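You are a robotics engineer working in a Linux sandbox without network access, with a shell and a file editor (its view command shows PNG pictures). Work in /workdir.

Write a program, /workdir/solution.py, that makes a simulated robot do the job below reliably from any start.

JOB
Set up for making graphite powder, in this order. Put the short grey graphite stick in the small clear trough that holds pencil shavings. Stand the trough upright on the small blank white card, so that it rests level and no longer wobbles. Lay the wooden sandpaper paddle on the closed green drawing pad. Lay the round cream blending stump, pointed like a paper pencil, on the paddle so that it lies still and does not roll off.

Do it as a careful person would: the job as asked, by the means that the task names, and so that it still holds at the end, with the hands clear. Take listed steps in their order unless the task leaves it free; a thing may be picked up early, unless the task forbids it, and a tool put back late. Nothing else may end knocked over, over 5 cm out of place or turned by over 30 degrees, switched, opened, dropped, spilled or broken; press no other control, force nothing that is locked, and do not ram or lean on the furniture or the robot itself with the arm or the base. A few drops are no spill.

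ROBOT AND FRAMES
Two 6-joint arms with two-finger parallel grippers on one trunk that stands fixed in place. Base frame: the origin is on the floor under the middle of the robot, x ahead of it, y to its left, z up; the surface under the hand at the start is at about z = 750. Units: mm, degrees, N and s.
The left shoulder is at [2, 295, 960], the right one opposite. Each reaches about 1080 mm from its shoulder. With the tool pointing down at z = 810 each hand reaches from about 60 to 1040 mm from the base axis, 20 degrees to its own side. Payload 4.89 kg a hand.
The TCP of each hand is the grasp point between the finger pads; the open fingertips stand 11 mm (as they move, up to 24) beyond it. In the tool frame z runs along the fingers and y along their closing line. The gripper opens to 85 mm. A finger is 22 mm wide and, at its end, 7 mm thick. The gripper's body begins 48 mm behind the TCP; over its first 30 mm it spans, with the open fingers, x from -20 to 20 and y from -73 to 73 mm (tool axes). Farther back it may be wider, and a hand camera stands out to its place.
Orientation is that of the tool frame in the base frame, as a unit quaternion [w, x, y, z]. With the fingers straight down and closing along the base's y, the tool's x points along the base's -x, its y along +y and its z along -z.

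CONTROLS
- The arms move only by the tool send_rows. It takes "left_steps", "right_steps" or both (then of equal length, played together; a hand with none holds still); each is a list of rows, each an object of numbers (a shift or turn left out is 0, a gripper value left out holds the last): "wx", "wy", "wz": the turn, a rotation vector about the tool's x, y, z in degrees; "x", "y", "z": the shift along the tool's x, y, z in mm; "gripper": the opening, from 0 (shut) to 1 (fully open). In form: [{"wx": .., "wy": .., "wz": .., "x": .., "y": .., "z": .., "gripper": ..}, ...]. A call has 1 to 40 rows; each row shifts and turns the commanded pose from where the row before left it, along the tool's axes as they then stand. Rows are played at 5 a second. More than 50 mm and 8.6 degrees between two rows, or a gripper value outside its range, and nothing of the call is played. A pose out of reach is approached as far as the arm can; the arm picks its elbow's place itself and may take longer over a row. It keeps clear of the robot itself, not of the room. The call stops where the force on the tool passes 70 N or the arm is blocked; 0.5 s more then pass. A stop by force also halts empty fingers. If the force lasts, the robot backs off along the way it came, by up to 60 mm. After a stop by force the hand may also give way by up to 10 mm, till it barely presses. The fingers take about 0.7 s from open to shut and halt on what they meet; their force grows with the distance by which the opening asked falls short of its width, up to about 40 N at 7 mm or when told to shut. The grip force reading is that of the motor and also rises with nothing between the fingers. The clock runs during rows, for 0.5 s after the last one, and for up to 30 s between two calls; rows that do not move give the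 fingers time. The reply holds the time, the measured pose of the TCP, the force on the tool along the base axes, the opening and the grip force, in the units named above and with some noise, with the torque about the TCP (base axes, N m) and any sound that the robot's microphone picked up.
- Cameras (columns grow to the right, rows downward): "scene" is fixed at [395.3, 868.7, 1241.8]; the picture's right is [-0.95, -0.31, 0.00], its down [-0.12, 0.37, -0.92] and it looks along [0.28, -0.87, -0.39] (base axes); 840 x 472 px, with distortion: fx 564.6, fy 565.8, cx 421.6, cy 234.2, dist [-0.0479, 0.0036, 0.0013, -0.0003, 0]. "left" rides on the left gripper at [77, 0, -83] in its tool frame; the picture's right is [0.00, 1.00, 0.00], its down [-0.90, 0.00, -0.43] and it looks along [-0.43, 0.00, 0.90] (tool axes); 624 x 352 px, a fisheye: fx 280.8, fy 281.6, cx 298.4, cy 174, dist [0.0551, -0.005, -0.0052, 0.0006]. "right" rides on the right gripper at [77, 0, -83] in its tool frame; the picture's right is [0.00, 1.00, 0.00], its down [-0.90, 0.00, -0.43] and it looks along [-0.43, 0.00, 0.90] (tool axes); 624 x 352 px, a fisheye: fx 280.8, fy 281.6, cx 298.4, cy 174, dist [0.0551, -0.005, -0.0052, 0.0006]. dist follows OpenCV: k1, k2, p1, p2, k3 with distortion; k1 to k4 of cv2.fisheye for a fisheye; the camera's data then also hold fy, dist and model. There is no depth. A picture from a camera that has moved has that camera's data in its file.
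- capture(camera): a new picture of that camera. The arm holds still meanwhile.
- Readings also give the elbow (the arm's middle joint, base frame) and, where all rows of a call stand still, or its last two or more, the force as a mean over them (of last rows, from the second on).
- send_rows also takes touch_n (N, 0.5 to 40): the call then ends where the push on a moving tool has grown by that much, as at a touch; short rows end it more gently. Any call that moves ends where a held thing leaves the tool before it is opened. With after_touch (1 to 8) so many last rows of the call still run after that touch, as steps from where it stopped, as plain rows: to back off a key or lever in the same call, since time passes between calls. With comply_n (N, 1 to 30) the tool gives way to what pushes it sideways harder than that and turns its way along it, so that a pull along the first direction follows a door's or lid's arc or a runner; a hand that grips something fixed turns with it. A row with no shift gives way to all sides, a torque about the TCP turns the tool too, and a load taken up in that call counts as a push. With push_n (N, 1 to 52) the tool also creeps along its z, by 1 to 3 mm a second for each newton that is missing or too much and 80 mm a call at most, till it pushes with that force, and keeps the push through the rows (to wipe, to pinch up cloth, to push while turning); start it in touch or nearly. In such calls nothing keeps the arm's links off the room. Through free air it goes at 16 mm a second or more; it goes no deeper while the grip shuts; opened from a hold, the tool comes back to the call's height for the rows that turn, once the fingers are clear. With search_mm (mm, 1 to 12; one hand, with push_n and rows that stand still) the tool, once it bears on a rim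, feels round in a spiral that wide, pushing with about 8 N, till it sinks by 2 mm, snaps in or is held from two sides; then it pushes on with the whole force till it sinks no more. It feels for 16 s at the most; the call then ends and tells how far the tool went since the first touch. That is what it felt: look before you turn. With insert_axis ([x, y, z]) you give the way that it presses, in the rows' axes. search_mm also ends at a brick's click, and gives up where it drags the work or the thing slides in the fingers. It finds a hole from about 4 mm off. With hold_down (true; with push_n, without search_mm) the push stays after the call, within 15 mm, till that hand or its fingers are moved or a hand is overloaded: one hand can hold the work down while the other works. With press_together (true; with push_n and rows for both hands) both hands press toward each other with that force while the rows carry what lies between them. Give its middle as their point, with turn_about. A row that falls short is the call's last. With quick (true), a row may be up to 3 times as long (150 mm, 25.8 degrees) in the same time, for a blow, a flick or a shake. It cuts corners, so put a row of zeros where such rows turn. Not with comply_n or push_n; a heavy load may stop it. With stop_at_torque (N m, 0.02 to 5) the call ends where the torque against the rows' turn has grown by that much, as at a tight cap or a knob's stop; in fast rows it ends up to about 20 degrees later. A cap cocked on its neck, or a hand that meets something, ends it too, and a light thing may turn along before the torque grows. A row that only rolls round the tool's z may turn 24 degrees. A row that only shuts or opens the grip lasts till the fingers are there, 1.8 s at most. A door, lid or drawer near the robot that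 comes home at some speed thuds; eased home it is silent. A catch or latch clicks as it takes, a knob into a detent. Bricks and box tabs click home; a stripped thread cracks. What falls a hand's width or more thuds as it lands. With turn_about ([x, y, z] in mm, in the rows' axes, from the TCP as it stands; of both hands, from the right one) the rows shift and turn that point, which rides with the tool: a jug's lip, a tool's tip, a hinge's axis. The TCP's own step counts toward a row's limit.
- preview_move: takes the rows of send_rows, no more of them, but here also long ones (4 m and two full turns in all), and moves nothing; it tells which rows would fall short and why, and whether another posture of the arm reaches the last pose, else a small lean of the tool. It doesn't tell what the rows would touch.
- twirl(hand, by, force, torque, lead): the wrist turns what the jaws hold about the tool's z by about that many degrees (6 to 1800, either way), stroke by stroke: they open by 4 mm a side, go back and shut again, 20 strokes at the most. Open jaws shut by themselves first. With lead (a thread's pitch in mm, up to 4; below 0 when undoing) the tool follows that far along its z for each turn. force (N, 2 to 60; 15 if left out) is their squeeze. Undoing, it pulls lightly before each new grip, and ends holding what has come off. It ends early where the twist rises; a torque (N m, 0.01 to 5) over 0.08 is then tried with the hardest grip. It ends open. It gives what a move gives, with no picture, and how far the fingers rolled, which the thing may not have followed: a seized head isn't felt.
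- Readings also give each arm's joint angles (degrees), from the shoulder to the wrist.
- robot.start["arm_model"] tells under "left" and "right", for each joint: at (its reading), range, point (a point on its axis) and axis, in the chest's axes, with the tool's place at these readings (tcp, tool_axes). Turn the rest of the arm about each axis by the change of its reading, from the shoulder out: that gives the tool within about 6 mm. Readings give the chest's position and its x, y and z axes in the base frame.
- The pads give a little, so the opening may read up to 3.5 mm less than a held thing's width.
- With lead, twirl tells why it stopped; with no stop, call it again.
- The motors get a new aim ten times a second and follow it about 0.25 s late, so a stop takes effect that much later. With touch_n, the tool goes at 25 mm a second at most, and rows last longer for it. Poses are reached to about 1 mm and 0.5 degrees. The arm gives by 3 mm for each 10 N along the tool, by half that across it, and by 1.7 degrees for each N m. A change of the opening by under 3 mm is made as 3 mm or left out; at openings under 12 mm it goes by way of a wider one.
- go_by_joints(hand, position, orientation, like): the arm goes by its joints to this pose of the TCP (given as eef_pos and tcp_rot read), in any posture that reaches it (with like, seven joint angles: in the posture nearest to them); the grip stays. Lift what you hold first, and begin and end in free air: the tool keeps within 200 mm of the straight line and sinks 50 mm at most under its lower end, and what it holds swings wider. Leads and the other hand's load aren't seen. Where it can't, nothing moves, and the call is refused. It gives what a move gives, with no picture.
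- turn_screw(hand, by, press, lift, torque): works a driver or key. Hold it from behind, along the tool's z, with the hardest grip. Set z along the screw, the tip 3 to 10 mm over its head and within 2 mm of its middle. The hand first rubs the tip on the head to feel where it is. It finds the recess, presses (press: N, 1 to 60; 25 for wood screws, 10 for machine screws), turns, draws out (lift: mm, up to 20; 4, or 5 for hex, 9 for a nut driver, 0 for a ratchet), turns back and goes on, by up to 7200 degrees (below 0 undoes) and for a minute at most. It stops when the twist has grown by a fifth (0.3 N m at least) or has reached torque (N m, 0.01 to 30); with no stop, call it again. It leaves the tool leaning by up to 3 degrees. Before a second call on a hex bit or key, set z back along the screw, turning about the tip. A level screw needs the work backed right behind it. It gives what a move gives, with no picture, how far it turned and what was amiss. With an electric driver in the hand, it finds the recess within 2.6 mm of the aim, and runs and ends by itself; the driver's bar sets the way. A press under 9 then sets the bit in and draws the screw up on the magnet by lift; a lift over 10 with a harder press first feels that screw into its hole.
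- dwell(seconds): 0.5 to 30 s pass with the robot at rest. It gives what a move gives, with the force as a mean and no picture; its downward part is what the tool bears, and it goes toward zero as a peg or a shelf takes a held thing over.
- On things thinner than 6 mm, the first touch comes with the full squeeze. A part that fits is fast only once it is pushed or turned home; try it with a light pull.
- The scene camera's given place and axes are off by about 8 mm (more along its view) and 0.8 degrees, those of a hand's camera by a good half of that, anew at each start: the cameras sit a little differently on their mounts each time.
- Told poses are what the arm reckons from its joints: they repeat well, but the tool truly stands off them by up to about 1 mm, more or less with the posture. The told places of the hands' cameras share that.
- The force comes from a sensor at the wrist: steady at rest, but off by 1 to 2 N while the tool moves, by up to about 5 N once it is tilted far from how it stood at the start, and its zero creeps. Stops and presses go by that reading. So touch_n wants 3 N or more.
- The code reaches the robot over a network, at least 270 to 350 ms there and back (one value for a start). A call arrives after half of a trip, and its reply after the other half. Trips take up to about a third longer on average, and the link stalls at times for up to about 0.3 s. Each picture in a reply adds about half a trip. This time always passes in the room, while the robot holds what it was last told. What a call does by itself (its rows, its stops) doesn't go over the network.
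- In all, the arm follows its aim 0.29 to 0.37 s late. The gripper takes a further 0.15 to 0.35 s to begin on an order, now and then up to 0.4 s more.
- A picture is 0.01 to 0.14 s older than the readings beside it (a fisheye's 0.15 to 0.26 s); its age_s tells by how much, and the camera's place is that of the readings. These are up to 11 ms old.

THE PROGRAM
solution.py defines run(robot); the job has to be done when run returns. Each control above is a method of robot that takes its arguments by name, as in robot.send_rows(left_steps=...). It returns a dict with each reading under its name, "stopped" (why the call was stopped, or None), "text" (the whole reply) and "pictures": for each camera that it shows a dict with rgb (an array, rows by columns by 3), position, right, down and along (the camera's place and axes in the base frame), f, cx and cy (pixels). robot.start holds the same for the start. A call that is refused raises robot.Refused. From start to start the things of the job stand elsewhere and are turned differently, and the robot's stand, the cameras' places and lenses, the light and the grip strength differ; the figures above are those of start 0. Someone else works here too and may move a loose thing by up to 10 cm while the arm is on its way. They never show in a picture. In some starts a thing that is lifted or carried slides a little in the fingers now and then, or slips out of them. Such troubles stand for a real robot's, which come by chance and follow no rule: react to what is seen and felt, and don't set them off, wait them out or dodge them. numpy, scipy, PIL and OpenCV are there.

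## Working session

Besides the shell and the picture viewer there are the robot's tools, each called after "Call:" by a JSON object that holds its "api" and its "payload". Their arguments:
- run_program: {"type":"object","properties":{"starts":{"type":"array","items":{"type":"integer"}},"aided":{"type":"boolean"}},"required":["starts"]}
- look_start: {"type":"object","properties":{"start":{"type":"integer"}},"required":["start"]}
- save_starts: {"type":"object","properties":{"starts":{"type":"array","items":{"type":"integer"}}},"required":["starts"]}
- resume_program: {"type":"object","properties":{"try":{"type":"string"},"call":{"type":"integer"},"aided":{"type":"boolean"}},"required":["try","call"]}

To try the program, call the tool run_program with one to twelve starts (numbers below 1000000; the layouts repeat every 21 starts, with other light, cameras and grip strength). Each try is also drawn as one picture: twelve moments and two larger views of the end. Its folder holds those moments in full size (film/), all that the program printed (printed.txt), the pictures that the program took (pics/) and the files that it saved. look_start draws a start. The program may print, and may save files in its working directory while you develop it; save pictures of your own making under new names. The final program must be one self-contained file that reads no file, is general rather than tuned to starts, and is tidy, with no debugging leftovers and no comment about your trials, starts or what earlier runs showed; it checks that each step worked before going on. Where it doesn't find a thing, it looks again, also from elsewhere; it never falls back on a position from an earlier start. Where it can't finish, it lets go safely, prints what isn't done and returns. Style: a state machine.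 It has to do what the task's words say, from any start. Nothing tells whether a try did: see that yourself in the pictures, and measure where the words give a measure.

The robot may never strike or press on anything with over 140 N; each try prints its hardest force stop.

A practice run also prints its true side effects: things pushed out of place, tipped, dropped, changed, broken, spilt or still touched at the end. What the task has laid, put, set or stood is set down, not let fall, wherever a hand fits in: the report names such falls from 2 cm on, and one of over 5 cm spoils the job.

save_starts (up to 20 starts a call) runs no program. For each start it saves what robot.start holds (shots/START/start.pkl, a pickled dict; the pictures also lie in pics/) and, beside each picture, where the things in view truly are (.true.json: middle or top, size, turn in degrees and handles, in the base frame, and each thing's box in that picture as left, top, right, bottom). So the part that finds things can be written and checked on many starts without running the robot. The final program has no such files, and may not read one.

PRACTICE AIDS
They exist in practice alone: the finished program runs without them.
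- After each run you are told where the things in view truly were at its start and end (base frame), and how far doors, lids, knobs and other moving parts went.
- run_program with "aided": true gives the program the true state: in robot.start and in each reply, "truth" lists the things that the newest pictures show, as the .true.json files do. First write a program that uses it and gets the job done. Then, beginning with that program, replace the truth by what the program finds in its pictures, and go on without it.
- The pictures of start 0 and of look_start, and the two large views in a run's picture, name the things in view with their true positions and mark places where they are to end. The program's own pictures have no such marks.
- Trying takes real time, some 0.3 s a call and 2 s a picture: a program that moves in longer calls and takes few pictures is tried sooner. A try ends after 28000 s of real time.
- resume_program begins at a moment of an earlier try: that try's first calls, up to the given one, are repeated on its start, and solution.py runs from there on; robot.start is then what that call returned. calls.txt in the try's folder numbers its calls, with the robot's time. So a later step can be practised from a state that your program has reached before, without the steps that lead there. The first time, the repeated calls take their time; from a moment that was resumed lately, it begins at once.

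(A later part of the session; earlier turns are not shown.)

```bash
cd /workdir && for d in runs/04[234]_start*; do printf "%s %s " ${d#runs/} $(ls $d/pics/*.png | wc -l); awk '{k=$4; c=(k=="send_rows")?"m":(k=="capture")?"C":(k=="dwell")?"D":"?"; if(NF>4)c=toupper("x"); if(NR>21) printf "%s", c} END{print ""}' $d/calls.txt; done; awk 'NF>4' runs/04[234]_start*/calls.txt | head; ls runs/044_start122/pics | head -60
```

```text
042_start106 38 mmmCmmmmmmCmmmmDmmmDCmmCmmmmmmCmmmmDmmmDCmmCmmCmmCmmCmmmmmmmmmmCmmCmmmmmmmCmmmmDmmmDCmmmmCmmmmmmCmmmmDmmmDCmmmCmmmCDCDCm
042_start107 37 mmmCmmmmmmCmmmmDmmmDCmmCmmmmmmCmmmmDmmmDCmmCmmmmmmmCmmmmDmmmDCmmmmCmmCmmCmmCmmCmmmmmmCmmmmDmmmDCmmCmmCDCDCm
042_start108 38 mmmCmmCmmCmmmCmmCmmmmmmmmmDmmmmCmmmmmmCmmmmDmmmDCmmCmmmmmmCmmmmDmmmDCmmCmmmmmmCmmmmDmmmmCmmCmmmmmmCmmmmDmmmDCmmmCmmmCDCDCm
042_start109 33 mmmmCmmmmmmCmmmmDmmmDCmmCmmmmmmCmmmmDmmmDCmmCmmmmmmCmmmDmmmCmmCmmmmmmCmmmmDmmmDCmmmCmmmCDCDCm
042_start110 33 mmmCmmmmmmCmmmmDmmmDCmmCmmmmmmCmmmmDmmmDCmmCmmmmmmCmmmmDmmmDCmmmmCmmmmmmCmmmmDmmmDCmmmCmmmCDCDCm
042_start111 35 mmmCmmmmmmCmmmmDmmmDCmmCmmmmmmCmmmmDmmmDCmmmmCmmmmmmmmDmmmCmmmCmmmmmmCmmmmDmmmDCmmCmmmmmmCmmmmDmmmDCmmCmmCDCDCm
042_start112 33 mmmCmmmmmmCmmmmDmmmDCmmCmmmmmmCmmmmDmmmDCmmCmmmmmmmCmmmmDmmmDCmmmmCmmmmmmCmmmmDmmmDCmmmCmmmCDCDCm
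043_start113 33 mmmCmmmmmmCmmmmDmmmDCmmCmmmmmmCmmmmDmmmDCmmCmmmmmmCmmmmDmmmDCmmmmCmmmmmmCmmmmDmmmDCmmmCmmmCDCDCm
043_start114 40 mmmCmmmmmmCmmmmDmmmDCmmCmmmmmmCmmmmDmmmDCmmCmmmmmmmmmmCmmmmCmmmmmmCmCmCmCmCmCmmmDmmmCmmCmmmmmmCmmmmDmmmDCmmmCmmmCDCDCm
043_start115 35 mmmCmmmmmmCmmmmDmmmDCmmCmmmmmmCmmmmDmmmDCmmCmmmmmmmmCmmCmmmmmmmCmmmmDmmmDCmmmCmmmmmmCmmmmDmmmDCmmmCmmmCDCDCm
043_start116 36 mmmCmmmmmmCmmmmDmmmDCmmCmmmmmmCmmmmmmDmmmmCmmCmmmmmmCmmmmDmmmDCmmCmmmmmmCmmmmDmmmDCmmmmCmmmmmmCmmmmDmmmDCmmmCmmmCDCDCm
043_start117 33 mmmCmmmmmmCmmmmDmmmDCmmCmmmmmmCmmmmDmmmDCmmmmCmmmmmmCmmmmDmmmDCmmCmmmmmmCmmmmDmmmDCmmmCmmmCDCDCm
043_start118 35 mmmCmmmmmmCmmmmDmmmDCmmCmmmmmmCmmmmDmmmDCmmmCmmmmmmmmCmmCmmmmmmmCmmmmDmmmDCmmmmCmmmmmmCmmmmDmmmDCmmmCmmmCDCDCm
043_start119 33 mmmCmmmmmmCmmmmDmmmDCmmCmmmmmmCmmmmDmmmDCmmCmmmmmmCmmmmmDmmmDCmmmmCmmmmmmCmmmmDmmmDCmmCmmCDCDCm
044_start120 33 mmmCmmmmmmCmmmmDmmmDCmmCmmmmmmCmmmmDmmmDCmmCmmmmmmCmmmmDmmmDCmmmCmmmmmmCmmmmDmmmDCmmmCmmmCDCDCm
044_start121 35 mmmCmmmmmmCmmmmDmmmDCmmCmmmmmmCmmmmDmmmDCmmCmmmmmmmmCmmCmmmmmmCmmmmmDmmmDCmmmmCmmmmmmCmmmmDmmmDCmmmCmmmCDCDCm
044_start122 38 mmmCmmmmmmCmmmmDmmmDCmmCmmmmmmCmmmmmmmmDmmmmCmmCmmmmmmCmmmmDmmmDCmmCmmmmmmmmDmmCmmCmmmmmmCmmmmDmmmDCmmmmCmmmmmmCmmmmDmmmDCmmmCmmmCDCDCm
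044_start123 38 mmmCmmmmmmCmmmmDmmmDCmmmCmmmmmmCmmmmDmmmDCmmCmmmmmmCmmmmCmmCmmmmmmmmDmmCmmCmmmmmmCmmmmmDmmmDCmmmmCmmmmmmCmmmmDmmmDCmmCmmCDCDCm
044_start124 37 mmmCmmmmmmCmmmmDmmmDCmmCmmmmmmCmmmmmDmmmDCmmCmmmmmmmmCmmCmmmmmmmmDmmCmmCmmmmmmCmmmmmDmmmDCmmmmCmmmmmmCmmmmDmmmDCmmmCmmmCDCDCm
044_start125 33 mmmCmmmmmmCmmmmDmmmDCmmCmmmmmmCmmmmDmmmDCmmCmmmmmmCmmmmDmmmDCmmmmCmmmmmmCmmmmDmmmDCmmmCmmmCDCDCm
044_start126 33 mmmCmmmmmmCmmmmDmmmDCmmCmmmmmmCmmmmDmmmDCmmCmmmmmmCmmmmDmmmDCmmmmCmmmmmmCmmmmDmmmDCmmmCmmmCDCDCm
000_left.json
000_left.png
000_right.json
000_right.png
000_scene.json
000_scene.png
002_left.json
002_left.png
003_right.json
003_right.png
006_left.json
006_left.png
007_right.json
007_right.png
010_left.json
010_left.png
011_right.json
011_right.png
014_left.json
014_left.png
015_right.json
015_right.png
018_left.json
018_left.png
019_right.json
019_right.png
022_left.json
022_left.png
023_right.json
023_right.png
026_left.json
026_left.png
027_right.json
027_right.png
033_right.json
033_right.png
042_right.json
042_right.png
055_right.json
055_right.png
059_right.json
059_right.png
068_right.json
068_right.png
085_right.json
085_right.png
089_right.json
089_right.png
097_right.json
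097_right.png
109_right.json
109_right.png
113_right.json
113_right.png
127_right.json
127_right.png
131_right.json
131_right.png
139_right.json
139_right.png
```

```bash
cd /workdir && cat src/80_job.py
```

```text
# ---------------------------------------------------------------- the job

# Poses of the right hand; the left one takes their mirror images, in an order that keeps the two apart.
TOUR = np.array([(430, -170, 1020, 0, -8, 0), (540, -480, 1020, 75, 0, 0), (780, -520, 1020, 90, 0, 0),
                 (800, -330, 1020, 0, 10, 0), (800, -160, 1020, -85, 0, 0), (680, -120, 1020, 0, 0, 0),
                 (560, -140, 1020, -85, 0, 0)], float)
PARKED = np.array([360, -600, 1000, -20, 0, 0], float)
MIRROR = {"right": np.ones(6), "left": np.array([1, -1, 1, -1, 1, -1])}
# Where a loaded hand stops, (ahead of, beside) the place for its load, so that its camera sees past the load.
LOOKOUTS = ((20, 105), (20, -105), (30, 55), (30, -55), (110, 0), (30, 0))
AWKWARD = 15.0      # a grip that costs more is only used after a closer look
MAX_VISITS = 14


def apart(thing, spot, other):
    """How far the ends of a thing lie apart between two spots."""
    turn = np.radians(wrap(spot[2] - other[2], thing.period))
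    return np.linalg.norm(spot[:2] - other[:2]) + abs(turn) * thing.length / 2


class Job:
    """A state machine: each state is a method that returns the next one."""

    def __init__(self, robot):
        self.robot, self.arms = robot, Arms(robot)
        self.scene = self.thing = self.target = self.transfer = self.sought = self.looking_hand = None
        self.put_on = None      # the target of the present transfer; None for a place on the bare desk
        self.unseen = []        # the spots at which the hovering hand didn't see the thing
        self.misses = []        # the spots from which the fingers came away empty
        self.inspected = []     # the spots round which the hand has looked closely

    def run(self):
        state, visits = self.survey, Counter()
        try:
            while state is not None:
                visits[state.__name__, self.thing] += 1
                if visits[state.__name__, self.thing] > MAX_VISITS:
                    raise Stuck(f"too many attempts to {state.__name__.replace('_', ' ')}")
                state = state()
        except (Stuck, self.robot.Refused) as trouble:
            self.give_up(trouble)

    # ------------------------------------------------------------ states

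    def survey(self):
        """Looks over the whole desk, tunes the cameras and finds the things."""
        views = [self.arms.view_of(hand, self.robot.start["pictures"][hand]) for hand in HANDS] + self.tour(0)
        if not calibrate(views, self.arms.mounts):
            views += self.tour(1)
            calibrate(views, self.arms.mounts)
        rough = Scene(views)
        if not rough.find_anywhere([PAD], views, self.arms.can_reach):
            calibrate(views, self.arms.mounts, lambda xy: inside(PAD.bed, to_thing(rough.spots[PAD], xy)) < -20)
        self.scene = Scene(views)
        self.scene.find_anywhere(THINGS, views, self.arms.can_reach)
        return self.choose_step

    def choose_step(self):
        """Takes up the first step that does not hold."""
        for thing, target in STEPS:
            if not self.scene.lies_on(thing, target):
                self.thing, self.target = thing, target
                return self.plan
        return self.review

    def plan(self):
        """Chooses hand, grip and place; if no hand can do it in one go, a place in between."""
        scene, thing = self.scene, self.thing
        for needed in (thing, self.target):
            if needed not in scene.spots:
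                self.sought = needed
                return self.search_desk
        relief = scene.relief(thing)
        grips = possible_grips(thing, scene.spots[thing], scene, self.arms, relief)
        direct = plan_transfer(thing, grips, places_on(thing, self.target, scene), scene, self.arms, relief)
        self.transfer, self.put_on = direct, self.target
        if direct is not None and direct.grip.cost < AWKWARD:
            return self.approach
        if not self.count(self.inspected):
            return self.inspect
        relay = plan_transfer(thing, grips, free_places(thing, scene, relief), scene, self.arms, relief)
        if relay is not None and (direct is None or relay.grip.cost < direct.grip.cost - 8):
            self.transfer, self.put_on = relay, None
        return self.draw_out if self.transfer is None else self.approach

    def inspect(self):
        """Looks closely round the thing, to learn how much room there really is."""
        views = list(self.looks_at(self.scene.spots[self.thing]))
        lost = views and not self.scene.find_near(self.thing, views)
        self.inspected.append(self.scene.spots[self.thing])
        if lost:
            self.sought = self.thing
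            return self.search_near
        return self.plan

    def draw_out(self):
        """Slides a thing that is hemmed in or too far off to where it can be taken."""
        arms, stroke = self.arms, plan_stroke(self.thing, self.scene, self.arms)
        if stroke is None:
            return self.make_way
        hand, start = stroke.hand, stroke.start
        self.make_room_for(hand)
        arms.grip(hand, stroke.opening)
        if self.travel(hand, raised(start, HOVER - 20)):
            if arms.shift_to(hand, start[2] + 6, 5.0, touch_n=5):
                arms.shift_to(hand, start[2] - 3 * stroke.on_top, 1.0, touch_n=3)
            if arms.pose[hand][2] < start[2] + 3:
                arms.shift_to(hand, arms.pose[hand][2] - 1.2 * stroke.on_top)
                arms.move({hand: arms.pose[hand] + np.r_[stroke.shift, 0, 0, 0, 0]}, 4.0, touch_n=12)
                arms.shift_to(hand, start[2] + 4)
                self.scene.note(self.thing, self.scene.spots[self.thing] + np.r_[arms.pose[hand][:2] - start[:2], 0])
            arms.shift_to(hand, start[2] + HOVER - 20, 8.0)
        self.sought = self.thing
        return self.search_near

    def make_way(self):
        """Sets the target aside where the thing lies too close beside it for the fingers."""
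        scene, target, relief = self.scene, self.target, self.scene.relief(self.target)
        grips = possible_grips(target, scene.spots[target], scene, self.arms, relief)
        aside = plan_transfer(target, grips, free_places(target, scene, scene.relief(None)), scene, self.arms, relief)
        if aside is None or inside(target.bed, to_thing(scene.spots[target], scene.spots[self.thing][:2])) < -60:
            raise Stuck(f"no hand can take the {self.thing.name} where it lies")
        self.thing, self.target, self.transfer, self.put_on = target, dict(STEPS)[target], aside, None
        return self.approach

    def approach(self):
        """Hovers over the thing and checks that it still lies there, unless a search has just confirmed that."""
        grip, planned = self.transfer.grip, self.scene.spots[self.thing]
        self.make_room_for(grip.hand)
        self.arms.grip(grip.hand, grip.opening)
        if not self.travel(grip.hand, self.hover_over(self.transfer.pick)):
            return self.choose_step
        if not (self.scene.find_near(self.thing, [self.look(grip.hand)]) or self.count(self.unseen)):
            self.unseen.append(planned)
            self.sought = self.thing
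            return self.search_near
        return self.grasp if apart(self.thing, self.scene.spots[self.thing], planned) < 7 else self.choose_step

    def grasp(self):
        """Lowers the open fingers round the thing and closes them; their opening tells whether they hold it."""
        arms, grip, spot = self.arms, self.transfer.grip, self.scene.spots[self.thing]
        hover = arms.pose[grip.hand].copy()
        pick = grip.pick_pose(arms.reach[grip.hand], spot)
        pick[3] = hover[3] + wrap(pick[3] - hover[3])
        arms.move({grip.hand: np.r_[pick[:2], hover[2], pick[3:]]})
        if arms.shift_to(grip.hand, pick[2] + 6, 5.0, touch_n=5):
            arms.move({grip.hand: pick - arms.lag(grip.hand)}, 2.0, touch_n=4)
        misses = self.count(self.misses)
        if arms.pose[grip.hand][2] - pick[2] < (25 if misses else 3):
            arms.grip(grip.hand, grip.width + SQUEEZE, grip.width - SQUEEZE)
            if arms.holds(grip.hand, grip.width):
                self.unseen, self.misses = [], []
                return self.lift
            arms.grip(grip.hand, grip.opening)
        self.unseen, self.misses = [], self.misses + [spot]
        arms.reach[grip.hand].failures.append(pick)
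        arms.shift_to(grip.hand, hover[2], 10.0)
        if misses >= 3:
            self.scene.forget(self.thing)
        return self.choose_step

    def lift(self):
        """Raises the load just clear of its floor and checks that it has come along."""
        grip = self.transfer.grip
        self.transfer.pick = self.arms.pose[grip.hand] + self.arms.lag(grip.hand)
        grip.height = self.transfer.pick[2] - grip.floor
        self.arms.shift_to(grip.hand, self.transfer.pick[2] + CARRY, 6.0)
        if not self.loaded():
            return self.recover
        return self.carry if self.put_on is None else self.aim

    def aim(self):
        """Takes the load up to its target and checks where that lies now, and that no earlier step is undone."""
        arms, scene, grip = self.arms, self.scene, self.transfer.grip
        planned, views = scene.spots[self.put_on], []
        for pose in self.lookouts():
            self.travel(grip.hand, pose, loaded=True)
            if not self.loaded():
                return self.recover
            views.append(arms.look(grip.hand).without(self.thing.corners(*grip.spot(arms.pose[grip.hand]))))
            if scene.find_near(self.put_on, views):
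                break
        else:
            return self.put_back
        transfer = plan_transfer(self.thing, [grip], places_on(self.thing, self.put_on, scene), scene, arms,
                                 scene.relief(self.thing), arms.pose[grip.hand])
        earlier = STEPS[:STEPS.index((self.thing, self.target))]
        if transfer is None or not all(scene.lies_on(*step) for step in earlier):
            return self.put_back
        self.transfer = replace(transfer, pick=self.transfer.pick)
        return self.carry if apart(self.put_on, scene.spots[self.put_on], planned) < 10 else self.aim

    def carry(self):
        """Takes the load over its place."""
        arrived = self.travel(self.transfer.grip.hand, raised(self.transfer.put, self.transfer.rise), loaded=True)
        if not self.loaded():
            return self.recover
        return self.set_down if arrived else self.put_back

    def put_back(self):
        """Returns the load to where it was taken, so that the empty hand can look at the target."""
        self.transfer = replace(self.transfer, put=self.transfer.pick, rise=CARRY)
        self.sought, self.put_on = self.target, None
        return self.carry

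    def set_down(self):
        """Lowers the load until it bears on something, and lets go there.

        A touch at the wrong height tells that the target has moved or that the load has slid in the fingers.
        """
        arms, grip, put = self.arms, self.transfer.grip, self.transfer.put
        lowest = put[2] - (25 if self.transfer.returning else 5)
        touched = not (arms.shift_to(grip.hand, put[2] + 7, 4.0, touch_n=4)
                       and arms.shift_to(grip.hand, lowest, 1.0, touch_n=3))
        if touched and 2.5 < arms.pose[grip.hand][2] - put[2] < 16 and self.loaded():
            arms.shift_to(grip.hand, put[2] - 1, 1.0, touch_n=8)
        if not self.loaded():
            return self.recover
        if not (self.transfer.returning or (touched and arms.pose[grip.hand][2] - put[2] < 12)):
            arms.shift_to(grip.hand, max(put[2] + self.transfer.rise, arms.pose[grip.hand][2] + LOAD_GAP), 8.0)
            return self.put_back
        arms.grip(grip.hand, grip.width + RELEASE)
        self.scene.note(self.thing, grip.spot(arms.pose[grip.hand])[0])
        arms.wait(0.5)
        arms.shift_to(grip.hand, arms.pose[grip.hand][2] + 15, 5.0)
        arms.move({grip.hand: self.hover_over(put)}, 20.0)
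        return self.verify

    def verify(self):
        """Checks from above that the thing lies where it was put."""
        hand = self.transfer.grip.hand
        if self.put_on is None:
            return self.choose_step if self.sought is None else self.search_near
        if self.scene.relief(None).gap(self.arms.pose[hand][None], hand_points(FULL_OPENING), 8)[0] > 5:
            self.arms.grip(hand, FULL_OPENING)
        self.arms.wait(1.0)
        views = [self.look(hand)]
        for thing in (self.target, self.thing):
            if not self.scene.find_near(thing, views):
                self.sought = thing
                return self.search_near
        return self.choose_step

    def recover(self):
        """The load has left the fingers: it is looked for round the place where that happened."""
        grip = self.transfer.grip
        self.scene.note(self.thing, grip.spot(self.arms.pose[grip.hand])[0])
        self.let_go(grip.hand)
        self.arms.wait(2.0)
        self.sought = self.thing
        return self.search_near

    def search_near(self):
        """Looks for a thing round its last place, and then for whatever was taken to lie on it."""
        scene, views = self.scene, []
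        for view in self.looks_at(scene.spots[self.sought]):
            views.append(view)
            if scene.find_near(self.sought, views, 190.0):
                lost = (rider for rider in scene.riders(self.sought) if not scene.find_near(rider, views))
                self.sought = next(lost, None)
                return self.choose_step if self.sought is None else self.search_near
        scene.forget(self.sought)
        return self.search_desk

    def search_desk(self):
        """Looks for a thing all over the desk, from other poses than in the survey."""
        for variant in (1, 2):
            if not self.scene.find_anywhere([self.sought], self.tour(variant), self.arms.can_reach):
                self.sought = None
                return self.choose_step
            self.scene.refuted[self.sought].clear()
        raise Stuck(f"the {self.sought.name} is not to be found")

    def review(self):
        """Looks at both piles once more: all has to lie as asked, and lie still."""
        for pile in ((CARD, TROUGH, STICK), (PAD, PADDLE, STUMP)):
            views, missing = [], pile
            for view in self.looks_at(self.scene.spots[pile[1]]):
                views.append(view)
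                missing = [thing for thing in pile if not self.scene.find_near(thing, views)]
                if not missing:
                    break
            if missing:
                self.sought = missing[0]
                return self.search_near
        return self.watch if all(self.scene.lies_on(*step) for step in STEPS) else self.choose_step

    def watch(self):
        """Makes sure that the stump does not creep: two pictures from one pose have to agree."""
        spots = []
        for pause in (0.5, 4.0):
            self.arms.wait(pause)
            if not self.scene.find_near(STUMP, [self.look(self.looking_hand)]):
                return self.review
            spots.append(self.scene.spots[STUMP])
        still = abs(to_thing(spots[0], spots[1][:2])[1]) < 1.5
        return self.finish if still and self.scene.lies_on(STUMP, PADDLE) else self.review

    def finish(self):
        for hand in HANDS:
            self.park(hand)
        print("Done: stick in the trough, trough on the card, paddle on the pad, stump on the paddle.")
        return None

    def give_up(self, trouble):
        print(f"Stopped: {trouble}.")
        for thing, target in STEPS:
            if self.scene is None or not self.scene.lies_on(thing, target):
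                print(f"Not done: the {thing.name} is not seen {'in' if target is TROUGH else 'on'} the {target.name}.")
        with suppress(self.robot.Refused):
            if self.transfer and self.loaded():
                self.travel(self.transfer.grip.hand, raised(self.transfer.pick, CARRY), loaded=True)
            for hand in HANDS:
                self.let_go(hand)

    # ------------------------------------------------------------ moves that several states use

    def tour(self, variant):
        """Takes both cameras over the whole desk; each variant looks from other poses."""
        if self.scene is not None:
            for hand in HANDS:
                self.park(hand)
                self.arms.grip(hand, FULL_OPENING)
        poses = TOUR + np.array([(0, 0, 0, 0, 0, 0), (-35, -25, -15, 25, 0, 0), (-15, -50, -25, -25, 0, 0)])[variant]
        views = []
        for right, left in zip(poses, np.roll(poses, -2, axis=0)):
            self.arms.move({"right": right, "left": left * MIRROR["left"]}, 45.0)
            views += [self.arms.look(hand) for hand in HANDS]
        return views

    def look(self, hand):
        """A picture with an empty hand; it also clears space in the clutter."""
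        view = self.arms.look(hand)
        self.scene.clutter.carve([view])
        self.looking_hand = hand
        return view

    def looks_at(self, spot):
        """Yields pictures of a place from one side after another."""
        hand = min(HANDS, key=lambda hand: np.linalg.norm(spot[:2] - self.arms.reach[hand].base[:2]))
        reach, relief, points = self.arms.reach[hand], self.scene.relief(None), hand_points(FULL_OPENING)
        outward = np.degrees(np.arctan2(*(spot[:2] - reach.base[:2])[::-1]))
        self.make_room_for(hand)
        for turn in (0, 80, -80, 150):
            for back in (0, 50, 100, 150, 200):
                xy = spot[:2] + 10 * heading(outward + turn) - back * heading(outward)
                pose = reach.unwound(np.r_[xy, DESK + 110, outward + turn, back / 10 * (turn == 0), 0])
                pose[2] += max(20 - relief.gap(pose[None], points, 16)[0], 0)
                if reach.spare(pose) > 0 and self.travel(hand, pose):
                    self.arms.grip(hand, FULL_OPENING)
                    yield self.look(hand)
                    break

    def hover_over(self, pose):
        reach = self.arms.reach[self.transfer.grip.hand]
        poses = [raised(pose, by) for by in (HOVER, HOVER - 10, HOVER - 20)]
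        return next((pose for pose in poses if reach.spare(pose) > 0), poses[-1])

    def lookouts(self):
        """Yields the lookouts that are free and over the desk, the near side first; then the pose over the place."""
        grip, put = self.transfer.grip, self.transfer.put
        relief, frame = self.scene.relief(self.thing), put[[0, 1, 3]]
        points = np.concatenate([hand_points(grip.width), grip.load_points(self.thing, put)])
        side = np.copysign(1, to_thing(frame, self.arms.pose[grip.hand][:2])[1])
        for xy in to_desk(frame, np.multiply(LOOKOUTS, (1, side))):
            pose = np.r_[xy, put[2] + CARRY, put[3:]]
            pose[2] += max(LOAD_GAP - relief.gap(pose[None], points, 8)[0], 0)
            if (pose[2] < put[2] + self.transfer.rise + 15 and self.arms.reach[grip.hand].spare(pose) > 0
                    and self.scene.on_desk(xy - (25, 0))):
                yield pose
        yield raised(put, self.transfer.rise)

    def count(self, spots):
        """How many of these spots are the thing's present one."""
        return sum(apart(self.thing, self.scene.spots[self.thing], spot) < 7 for spot in spots)

    def loaded(self):
        return self.arms.holds(self.transfer.grip.hand, self.transfer.grip.width)

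    def travel(self, hand, goal, loaded=False):
        """Goes to a pose on a way that clears the relief. Returns whether the hand got there."""
        start, points = self.arms.pose[hand], hand_points(self.arms.opening(hand))
        if loaded:
            points = np.concatenate([points, self.transfer.grip.load_points(self.thing, start)])
        relief = self.scene.relief(self.thing if loaded else None)
        way = route(self.arms.reach[hand], self.scene, relief, start, goal, points, loaded)
        arrived = way is not None and self.arms.move({hand: way[0]}, 25.0 if loaded else 40.0)
        if not arrived and (not loaded or self.loaded()):
            self.arms.reach[hand].failures.append(goal)
        return arrived

    def park(self, hand):
        goal = PARKED * MIRROR[hand]
        if np.abs(self.arms.pose[hand] - goal).max() > 5 and not self.travel(hand, goal):
            raise Stuck(f"the {hand} hand can't get out of the way")

    def make_room_for(self, hand):
        self.park("left" if hand == "right" else "right")

    def let_go(self, hand):
        """Sets down whatever the hand still holds, opens it and lifts it clear."""
        arms = self.arms
        if arms.presses(hand):
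            arms.shift_to(hand, DESK + fingertip_reach(arms.opening(hand)), 2.0, touch_n=3)
        arms.grip(hand, arms.opening(hand) + SQUEEZE + RELEASE)
        arms.shift_to(hand, max(arms.pose[hand][2], DESK + 90), 8.0)


def run(robot):
    Job(robot).run()
```

```bash
cd /workdir && cat > dev/sheet_late.py <<'EOF'
import sys, glob, cv2, numpy as np, os
rows=[]
for d in sys.argv[2:]:
    ps=sorted(glob.glob(f"runs/{d}/pics/*.png"))[17:]
    ims=[]
    for p in ps[:18]:
        im=cv2.resize(cv2.imread(p),(312,176),interpolation=cv2.INTER_AREA)
        cv2.putText(im,d[-3:]+" "+os.path.basename(p)[:-4],(3,14),0,0.45,(0,255,255),1)
        ims.append(im)
    while len(ims)%6: ims.append(np.zeros_like(ims[0]))
    rows+= [np.hstack(ims[i:i+6]) for i in range(0,len(ims),6)]
cv2.imwrite(sys.argv[1],np.vstack(rows))
EOF
python dev/sheet_late.py dev/late_a.png 044_start122 044_start124; python dev/sheet_late.py dev/late_b.png 042_start111 044_start123; grep -n "^CARRY\|^HOVER\|^SQUEEZE\|^LOAD_GAP\|^RELEASE" src/*.py
```

```text
src/70_planning.py:5:HOVER = 70.0        # the empty hand looks from this far over its grasp
src/70_planning.py:6:CARRY = 18.0        # a load travels this far over the desk
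src/70_planning.py:7:LOAD_GAP = 12.0     # and this far over anything else
src/70_planning.py:9:SQUEEZE = 4.0       # the fingers are told to close this much beyond a thing's width
src/70_planning.py:10:RELEASE = 8.0       # and to open this much wider than it
```

View /workdir/dev/late_a.png

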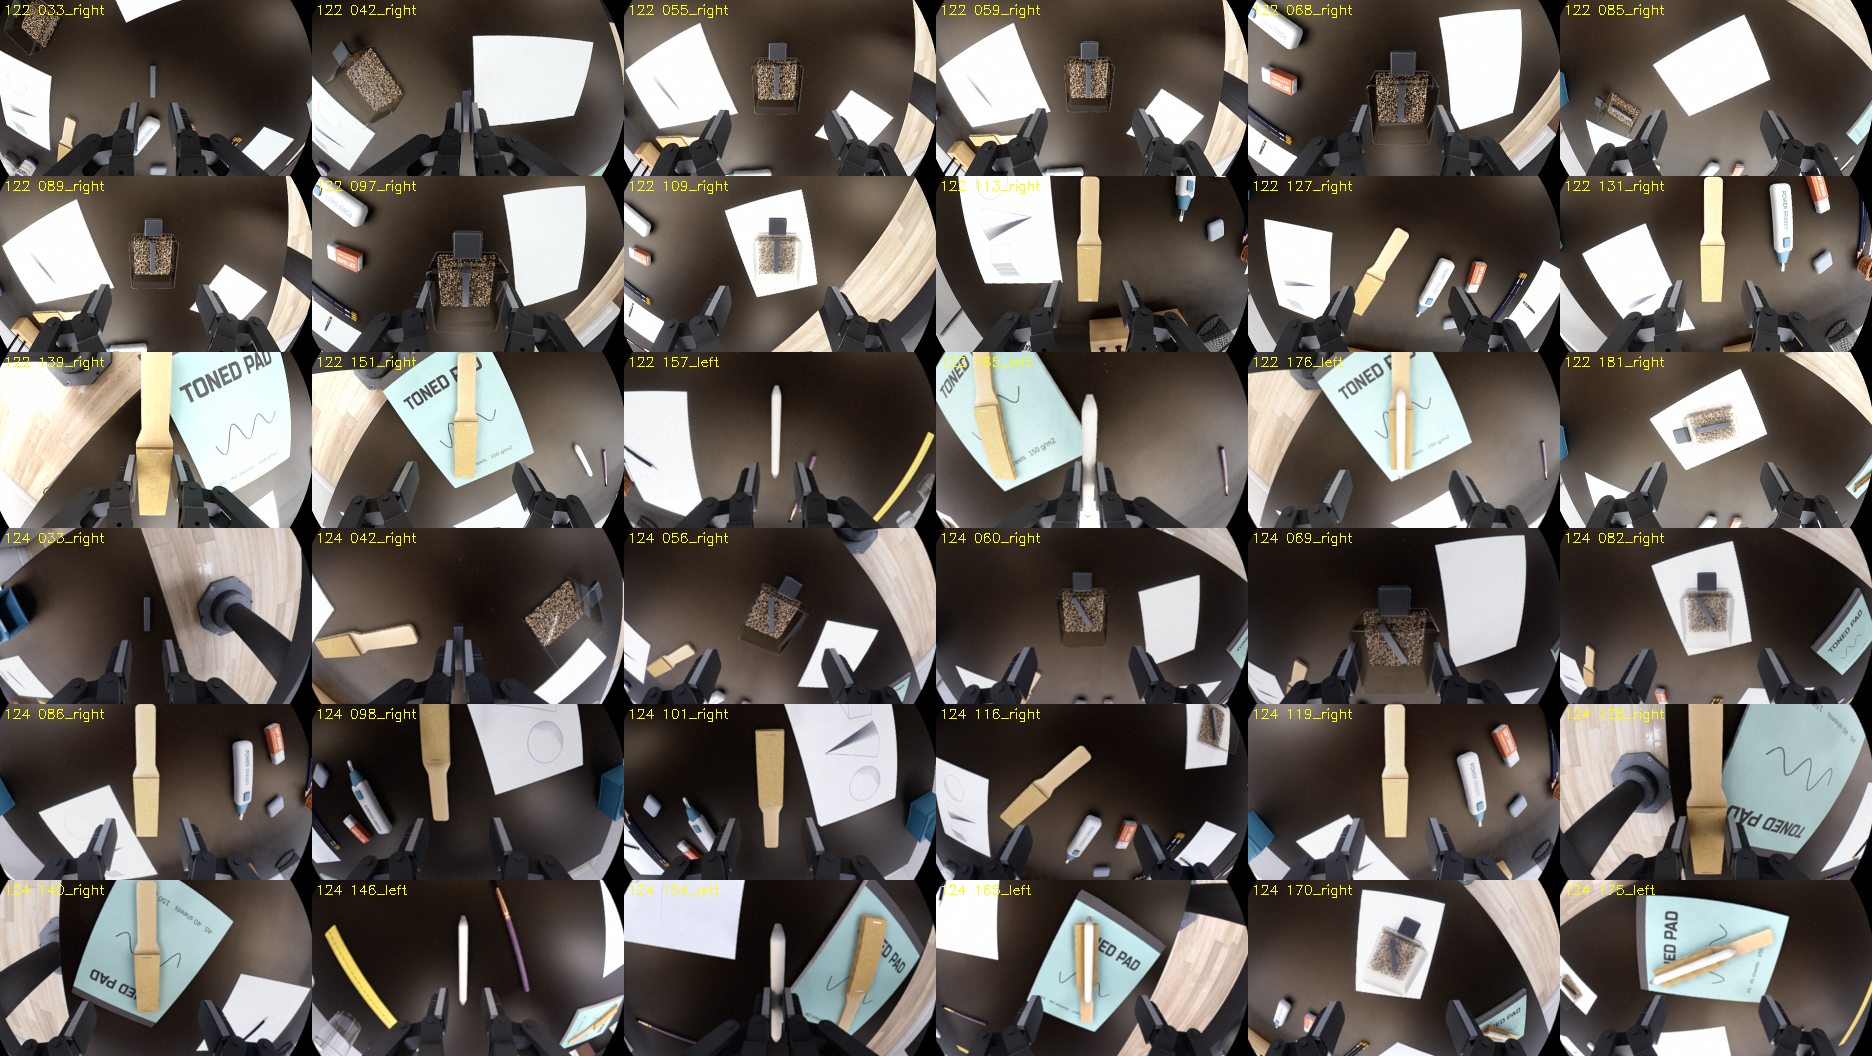

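View /workdir/dev/late_b.png

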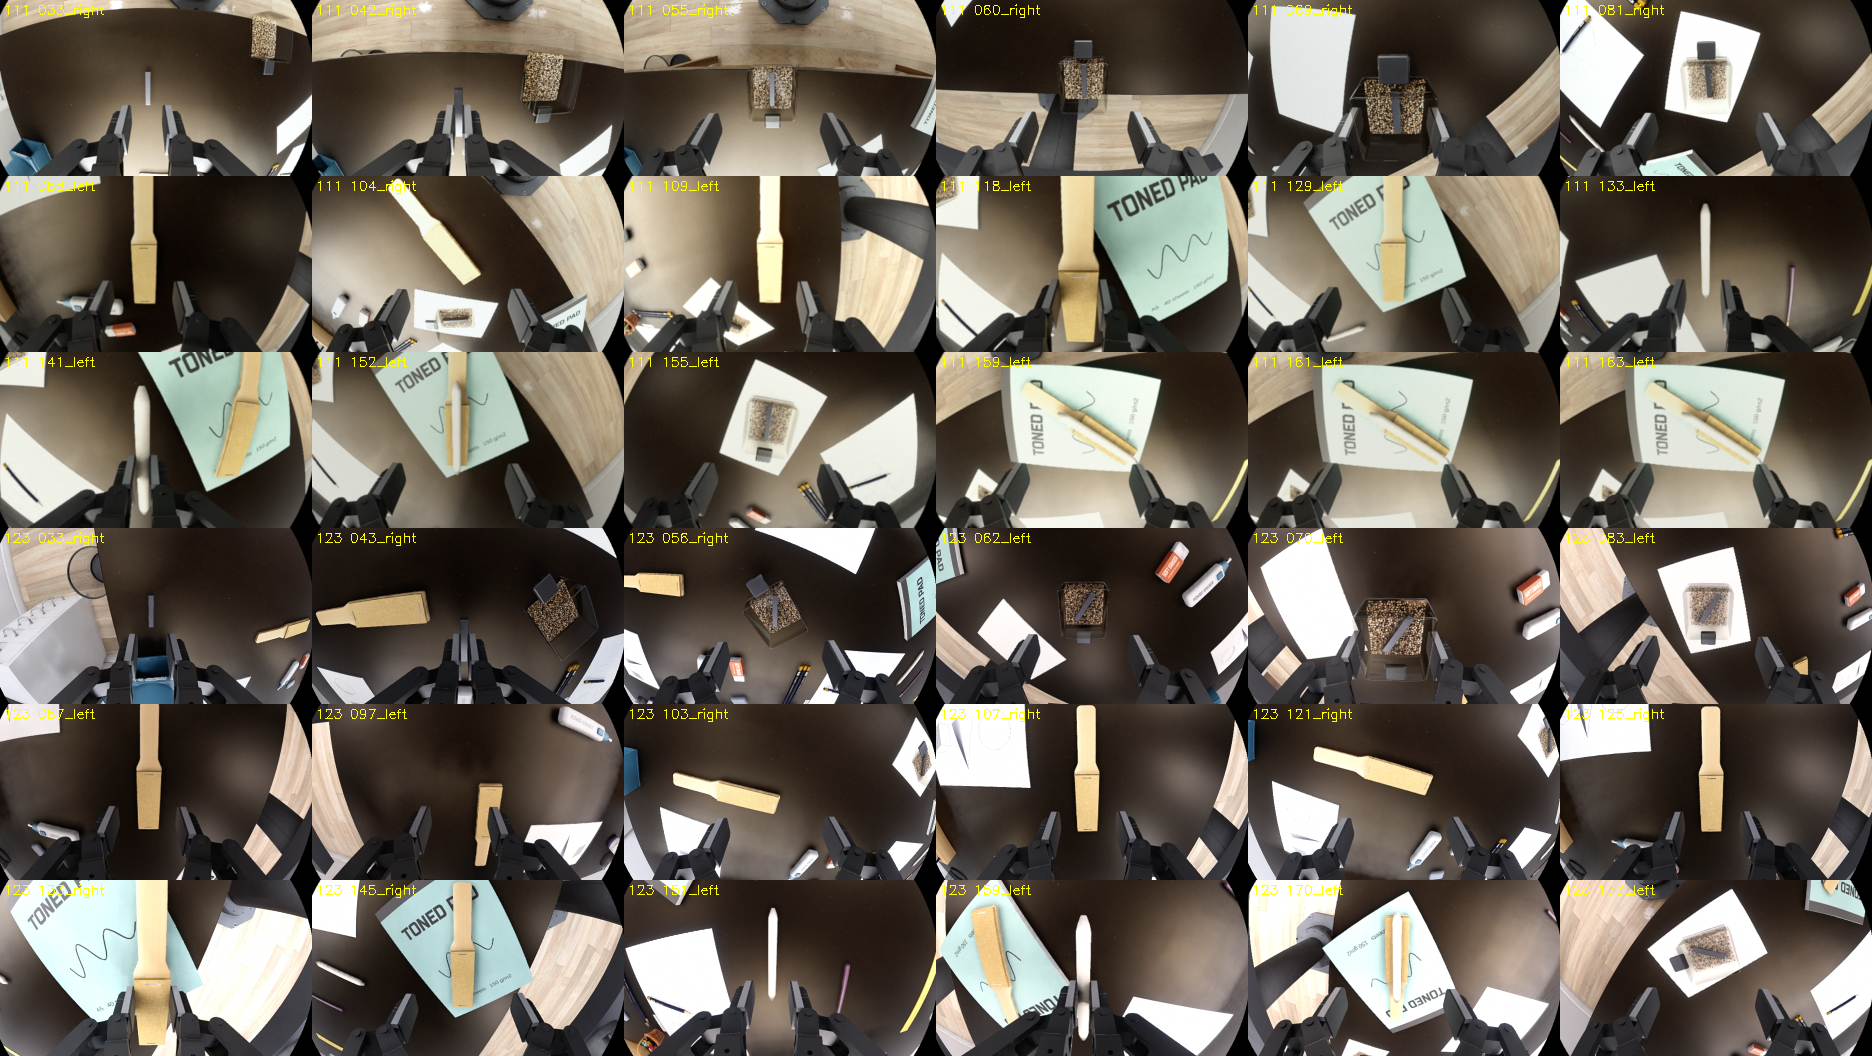

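```bash
cd /workdir && python dev/sheet_late.py dev/late_c.png 043_start114 043_start116; python dev/sheet_late.py dev/late_d.png 043_start115 043_start118 044_start121; sed -n 55,80p runs/042_start111/calls.txt | tr '\n' ';'; echo; sed -n 62,100p runs/043_start114/calls.txt | tr '\n' ';'
```

```text
55 139.2 s send_rows;56 140.8 s send_rows;57 142.2 s dwell;58 144.1 s send_rows;59 146.0 s send_rows;60 147.6 s send_rows;61 149.5 s dwell;62 149.9 s capture;63 163.2 s send_rows;64 165.1 s send_rows;65 174.2 s send_rows;66 176.6 s send_rows;67 177.0 s capture;68 179.2 s send_rows;69 183.0 s send_rows;70 185.1 s send_rows;71 187.1 s send_rows;72 189.2 s send_rows;73 193.7 s send_rows;74 195.3 s send_rows;75 197.8 s send_rows;76 200.7 s dwell;77 208.4 s send_rows;78 215.8 s send_rows;79 217.1 s send_rows;80 217.4 s capture;
62 141.9 s capture;63 147.2 s send_rows;64 150.7 s send_rows;65 151.0 s capture;66 153.0 s send_rows;67 156.8 s send_rows;68 158.7 s send_rows;69 160.7 s send_rows;70 162.7 s send_rows;71 165.5 s send_rows;72 174.8 s send_rows;73 176.6 s send_rows;74 185.5 s send_rows;75 187.8 s send_rows;76 188.2 s capture;77 200.1 s send_rows;78 202.3 s send_rows;79 203.4 s send_rows;80 209.8 s send_rows;81 210.1 s capture;82 212.2 s send_rows;83 215.9 s send_rows;84 217.8 s send_rows;85 219.8 s send_rows;86 221.8 s send_rows;87 228.1 s send_rows;88 228.4 s capture;89 231.0 s send_rows;90 231.3 s capture;91 234.5 s send_rows;92 234.8 s capture;93 238.3 s send_rows;94 238.6 s capture;95 241.9 s send_rows;96 242.2 s capture;97 244.8 s send_rows;98 245.1 s capture;99 248.0 s send_rows;100 249.5 s send_rows;
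```

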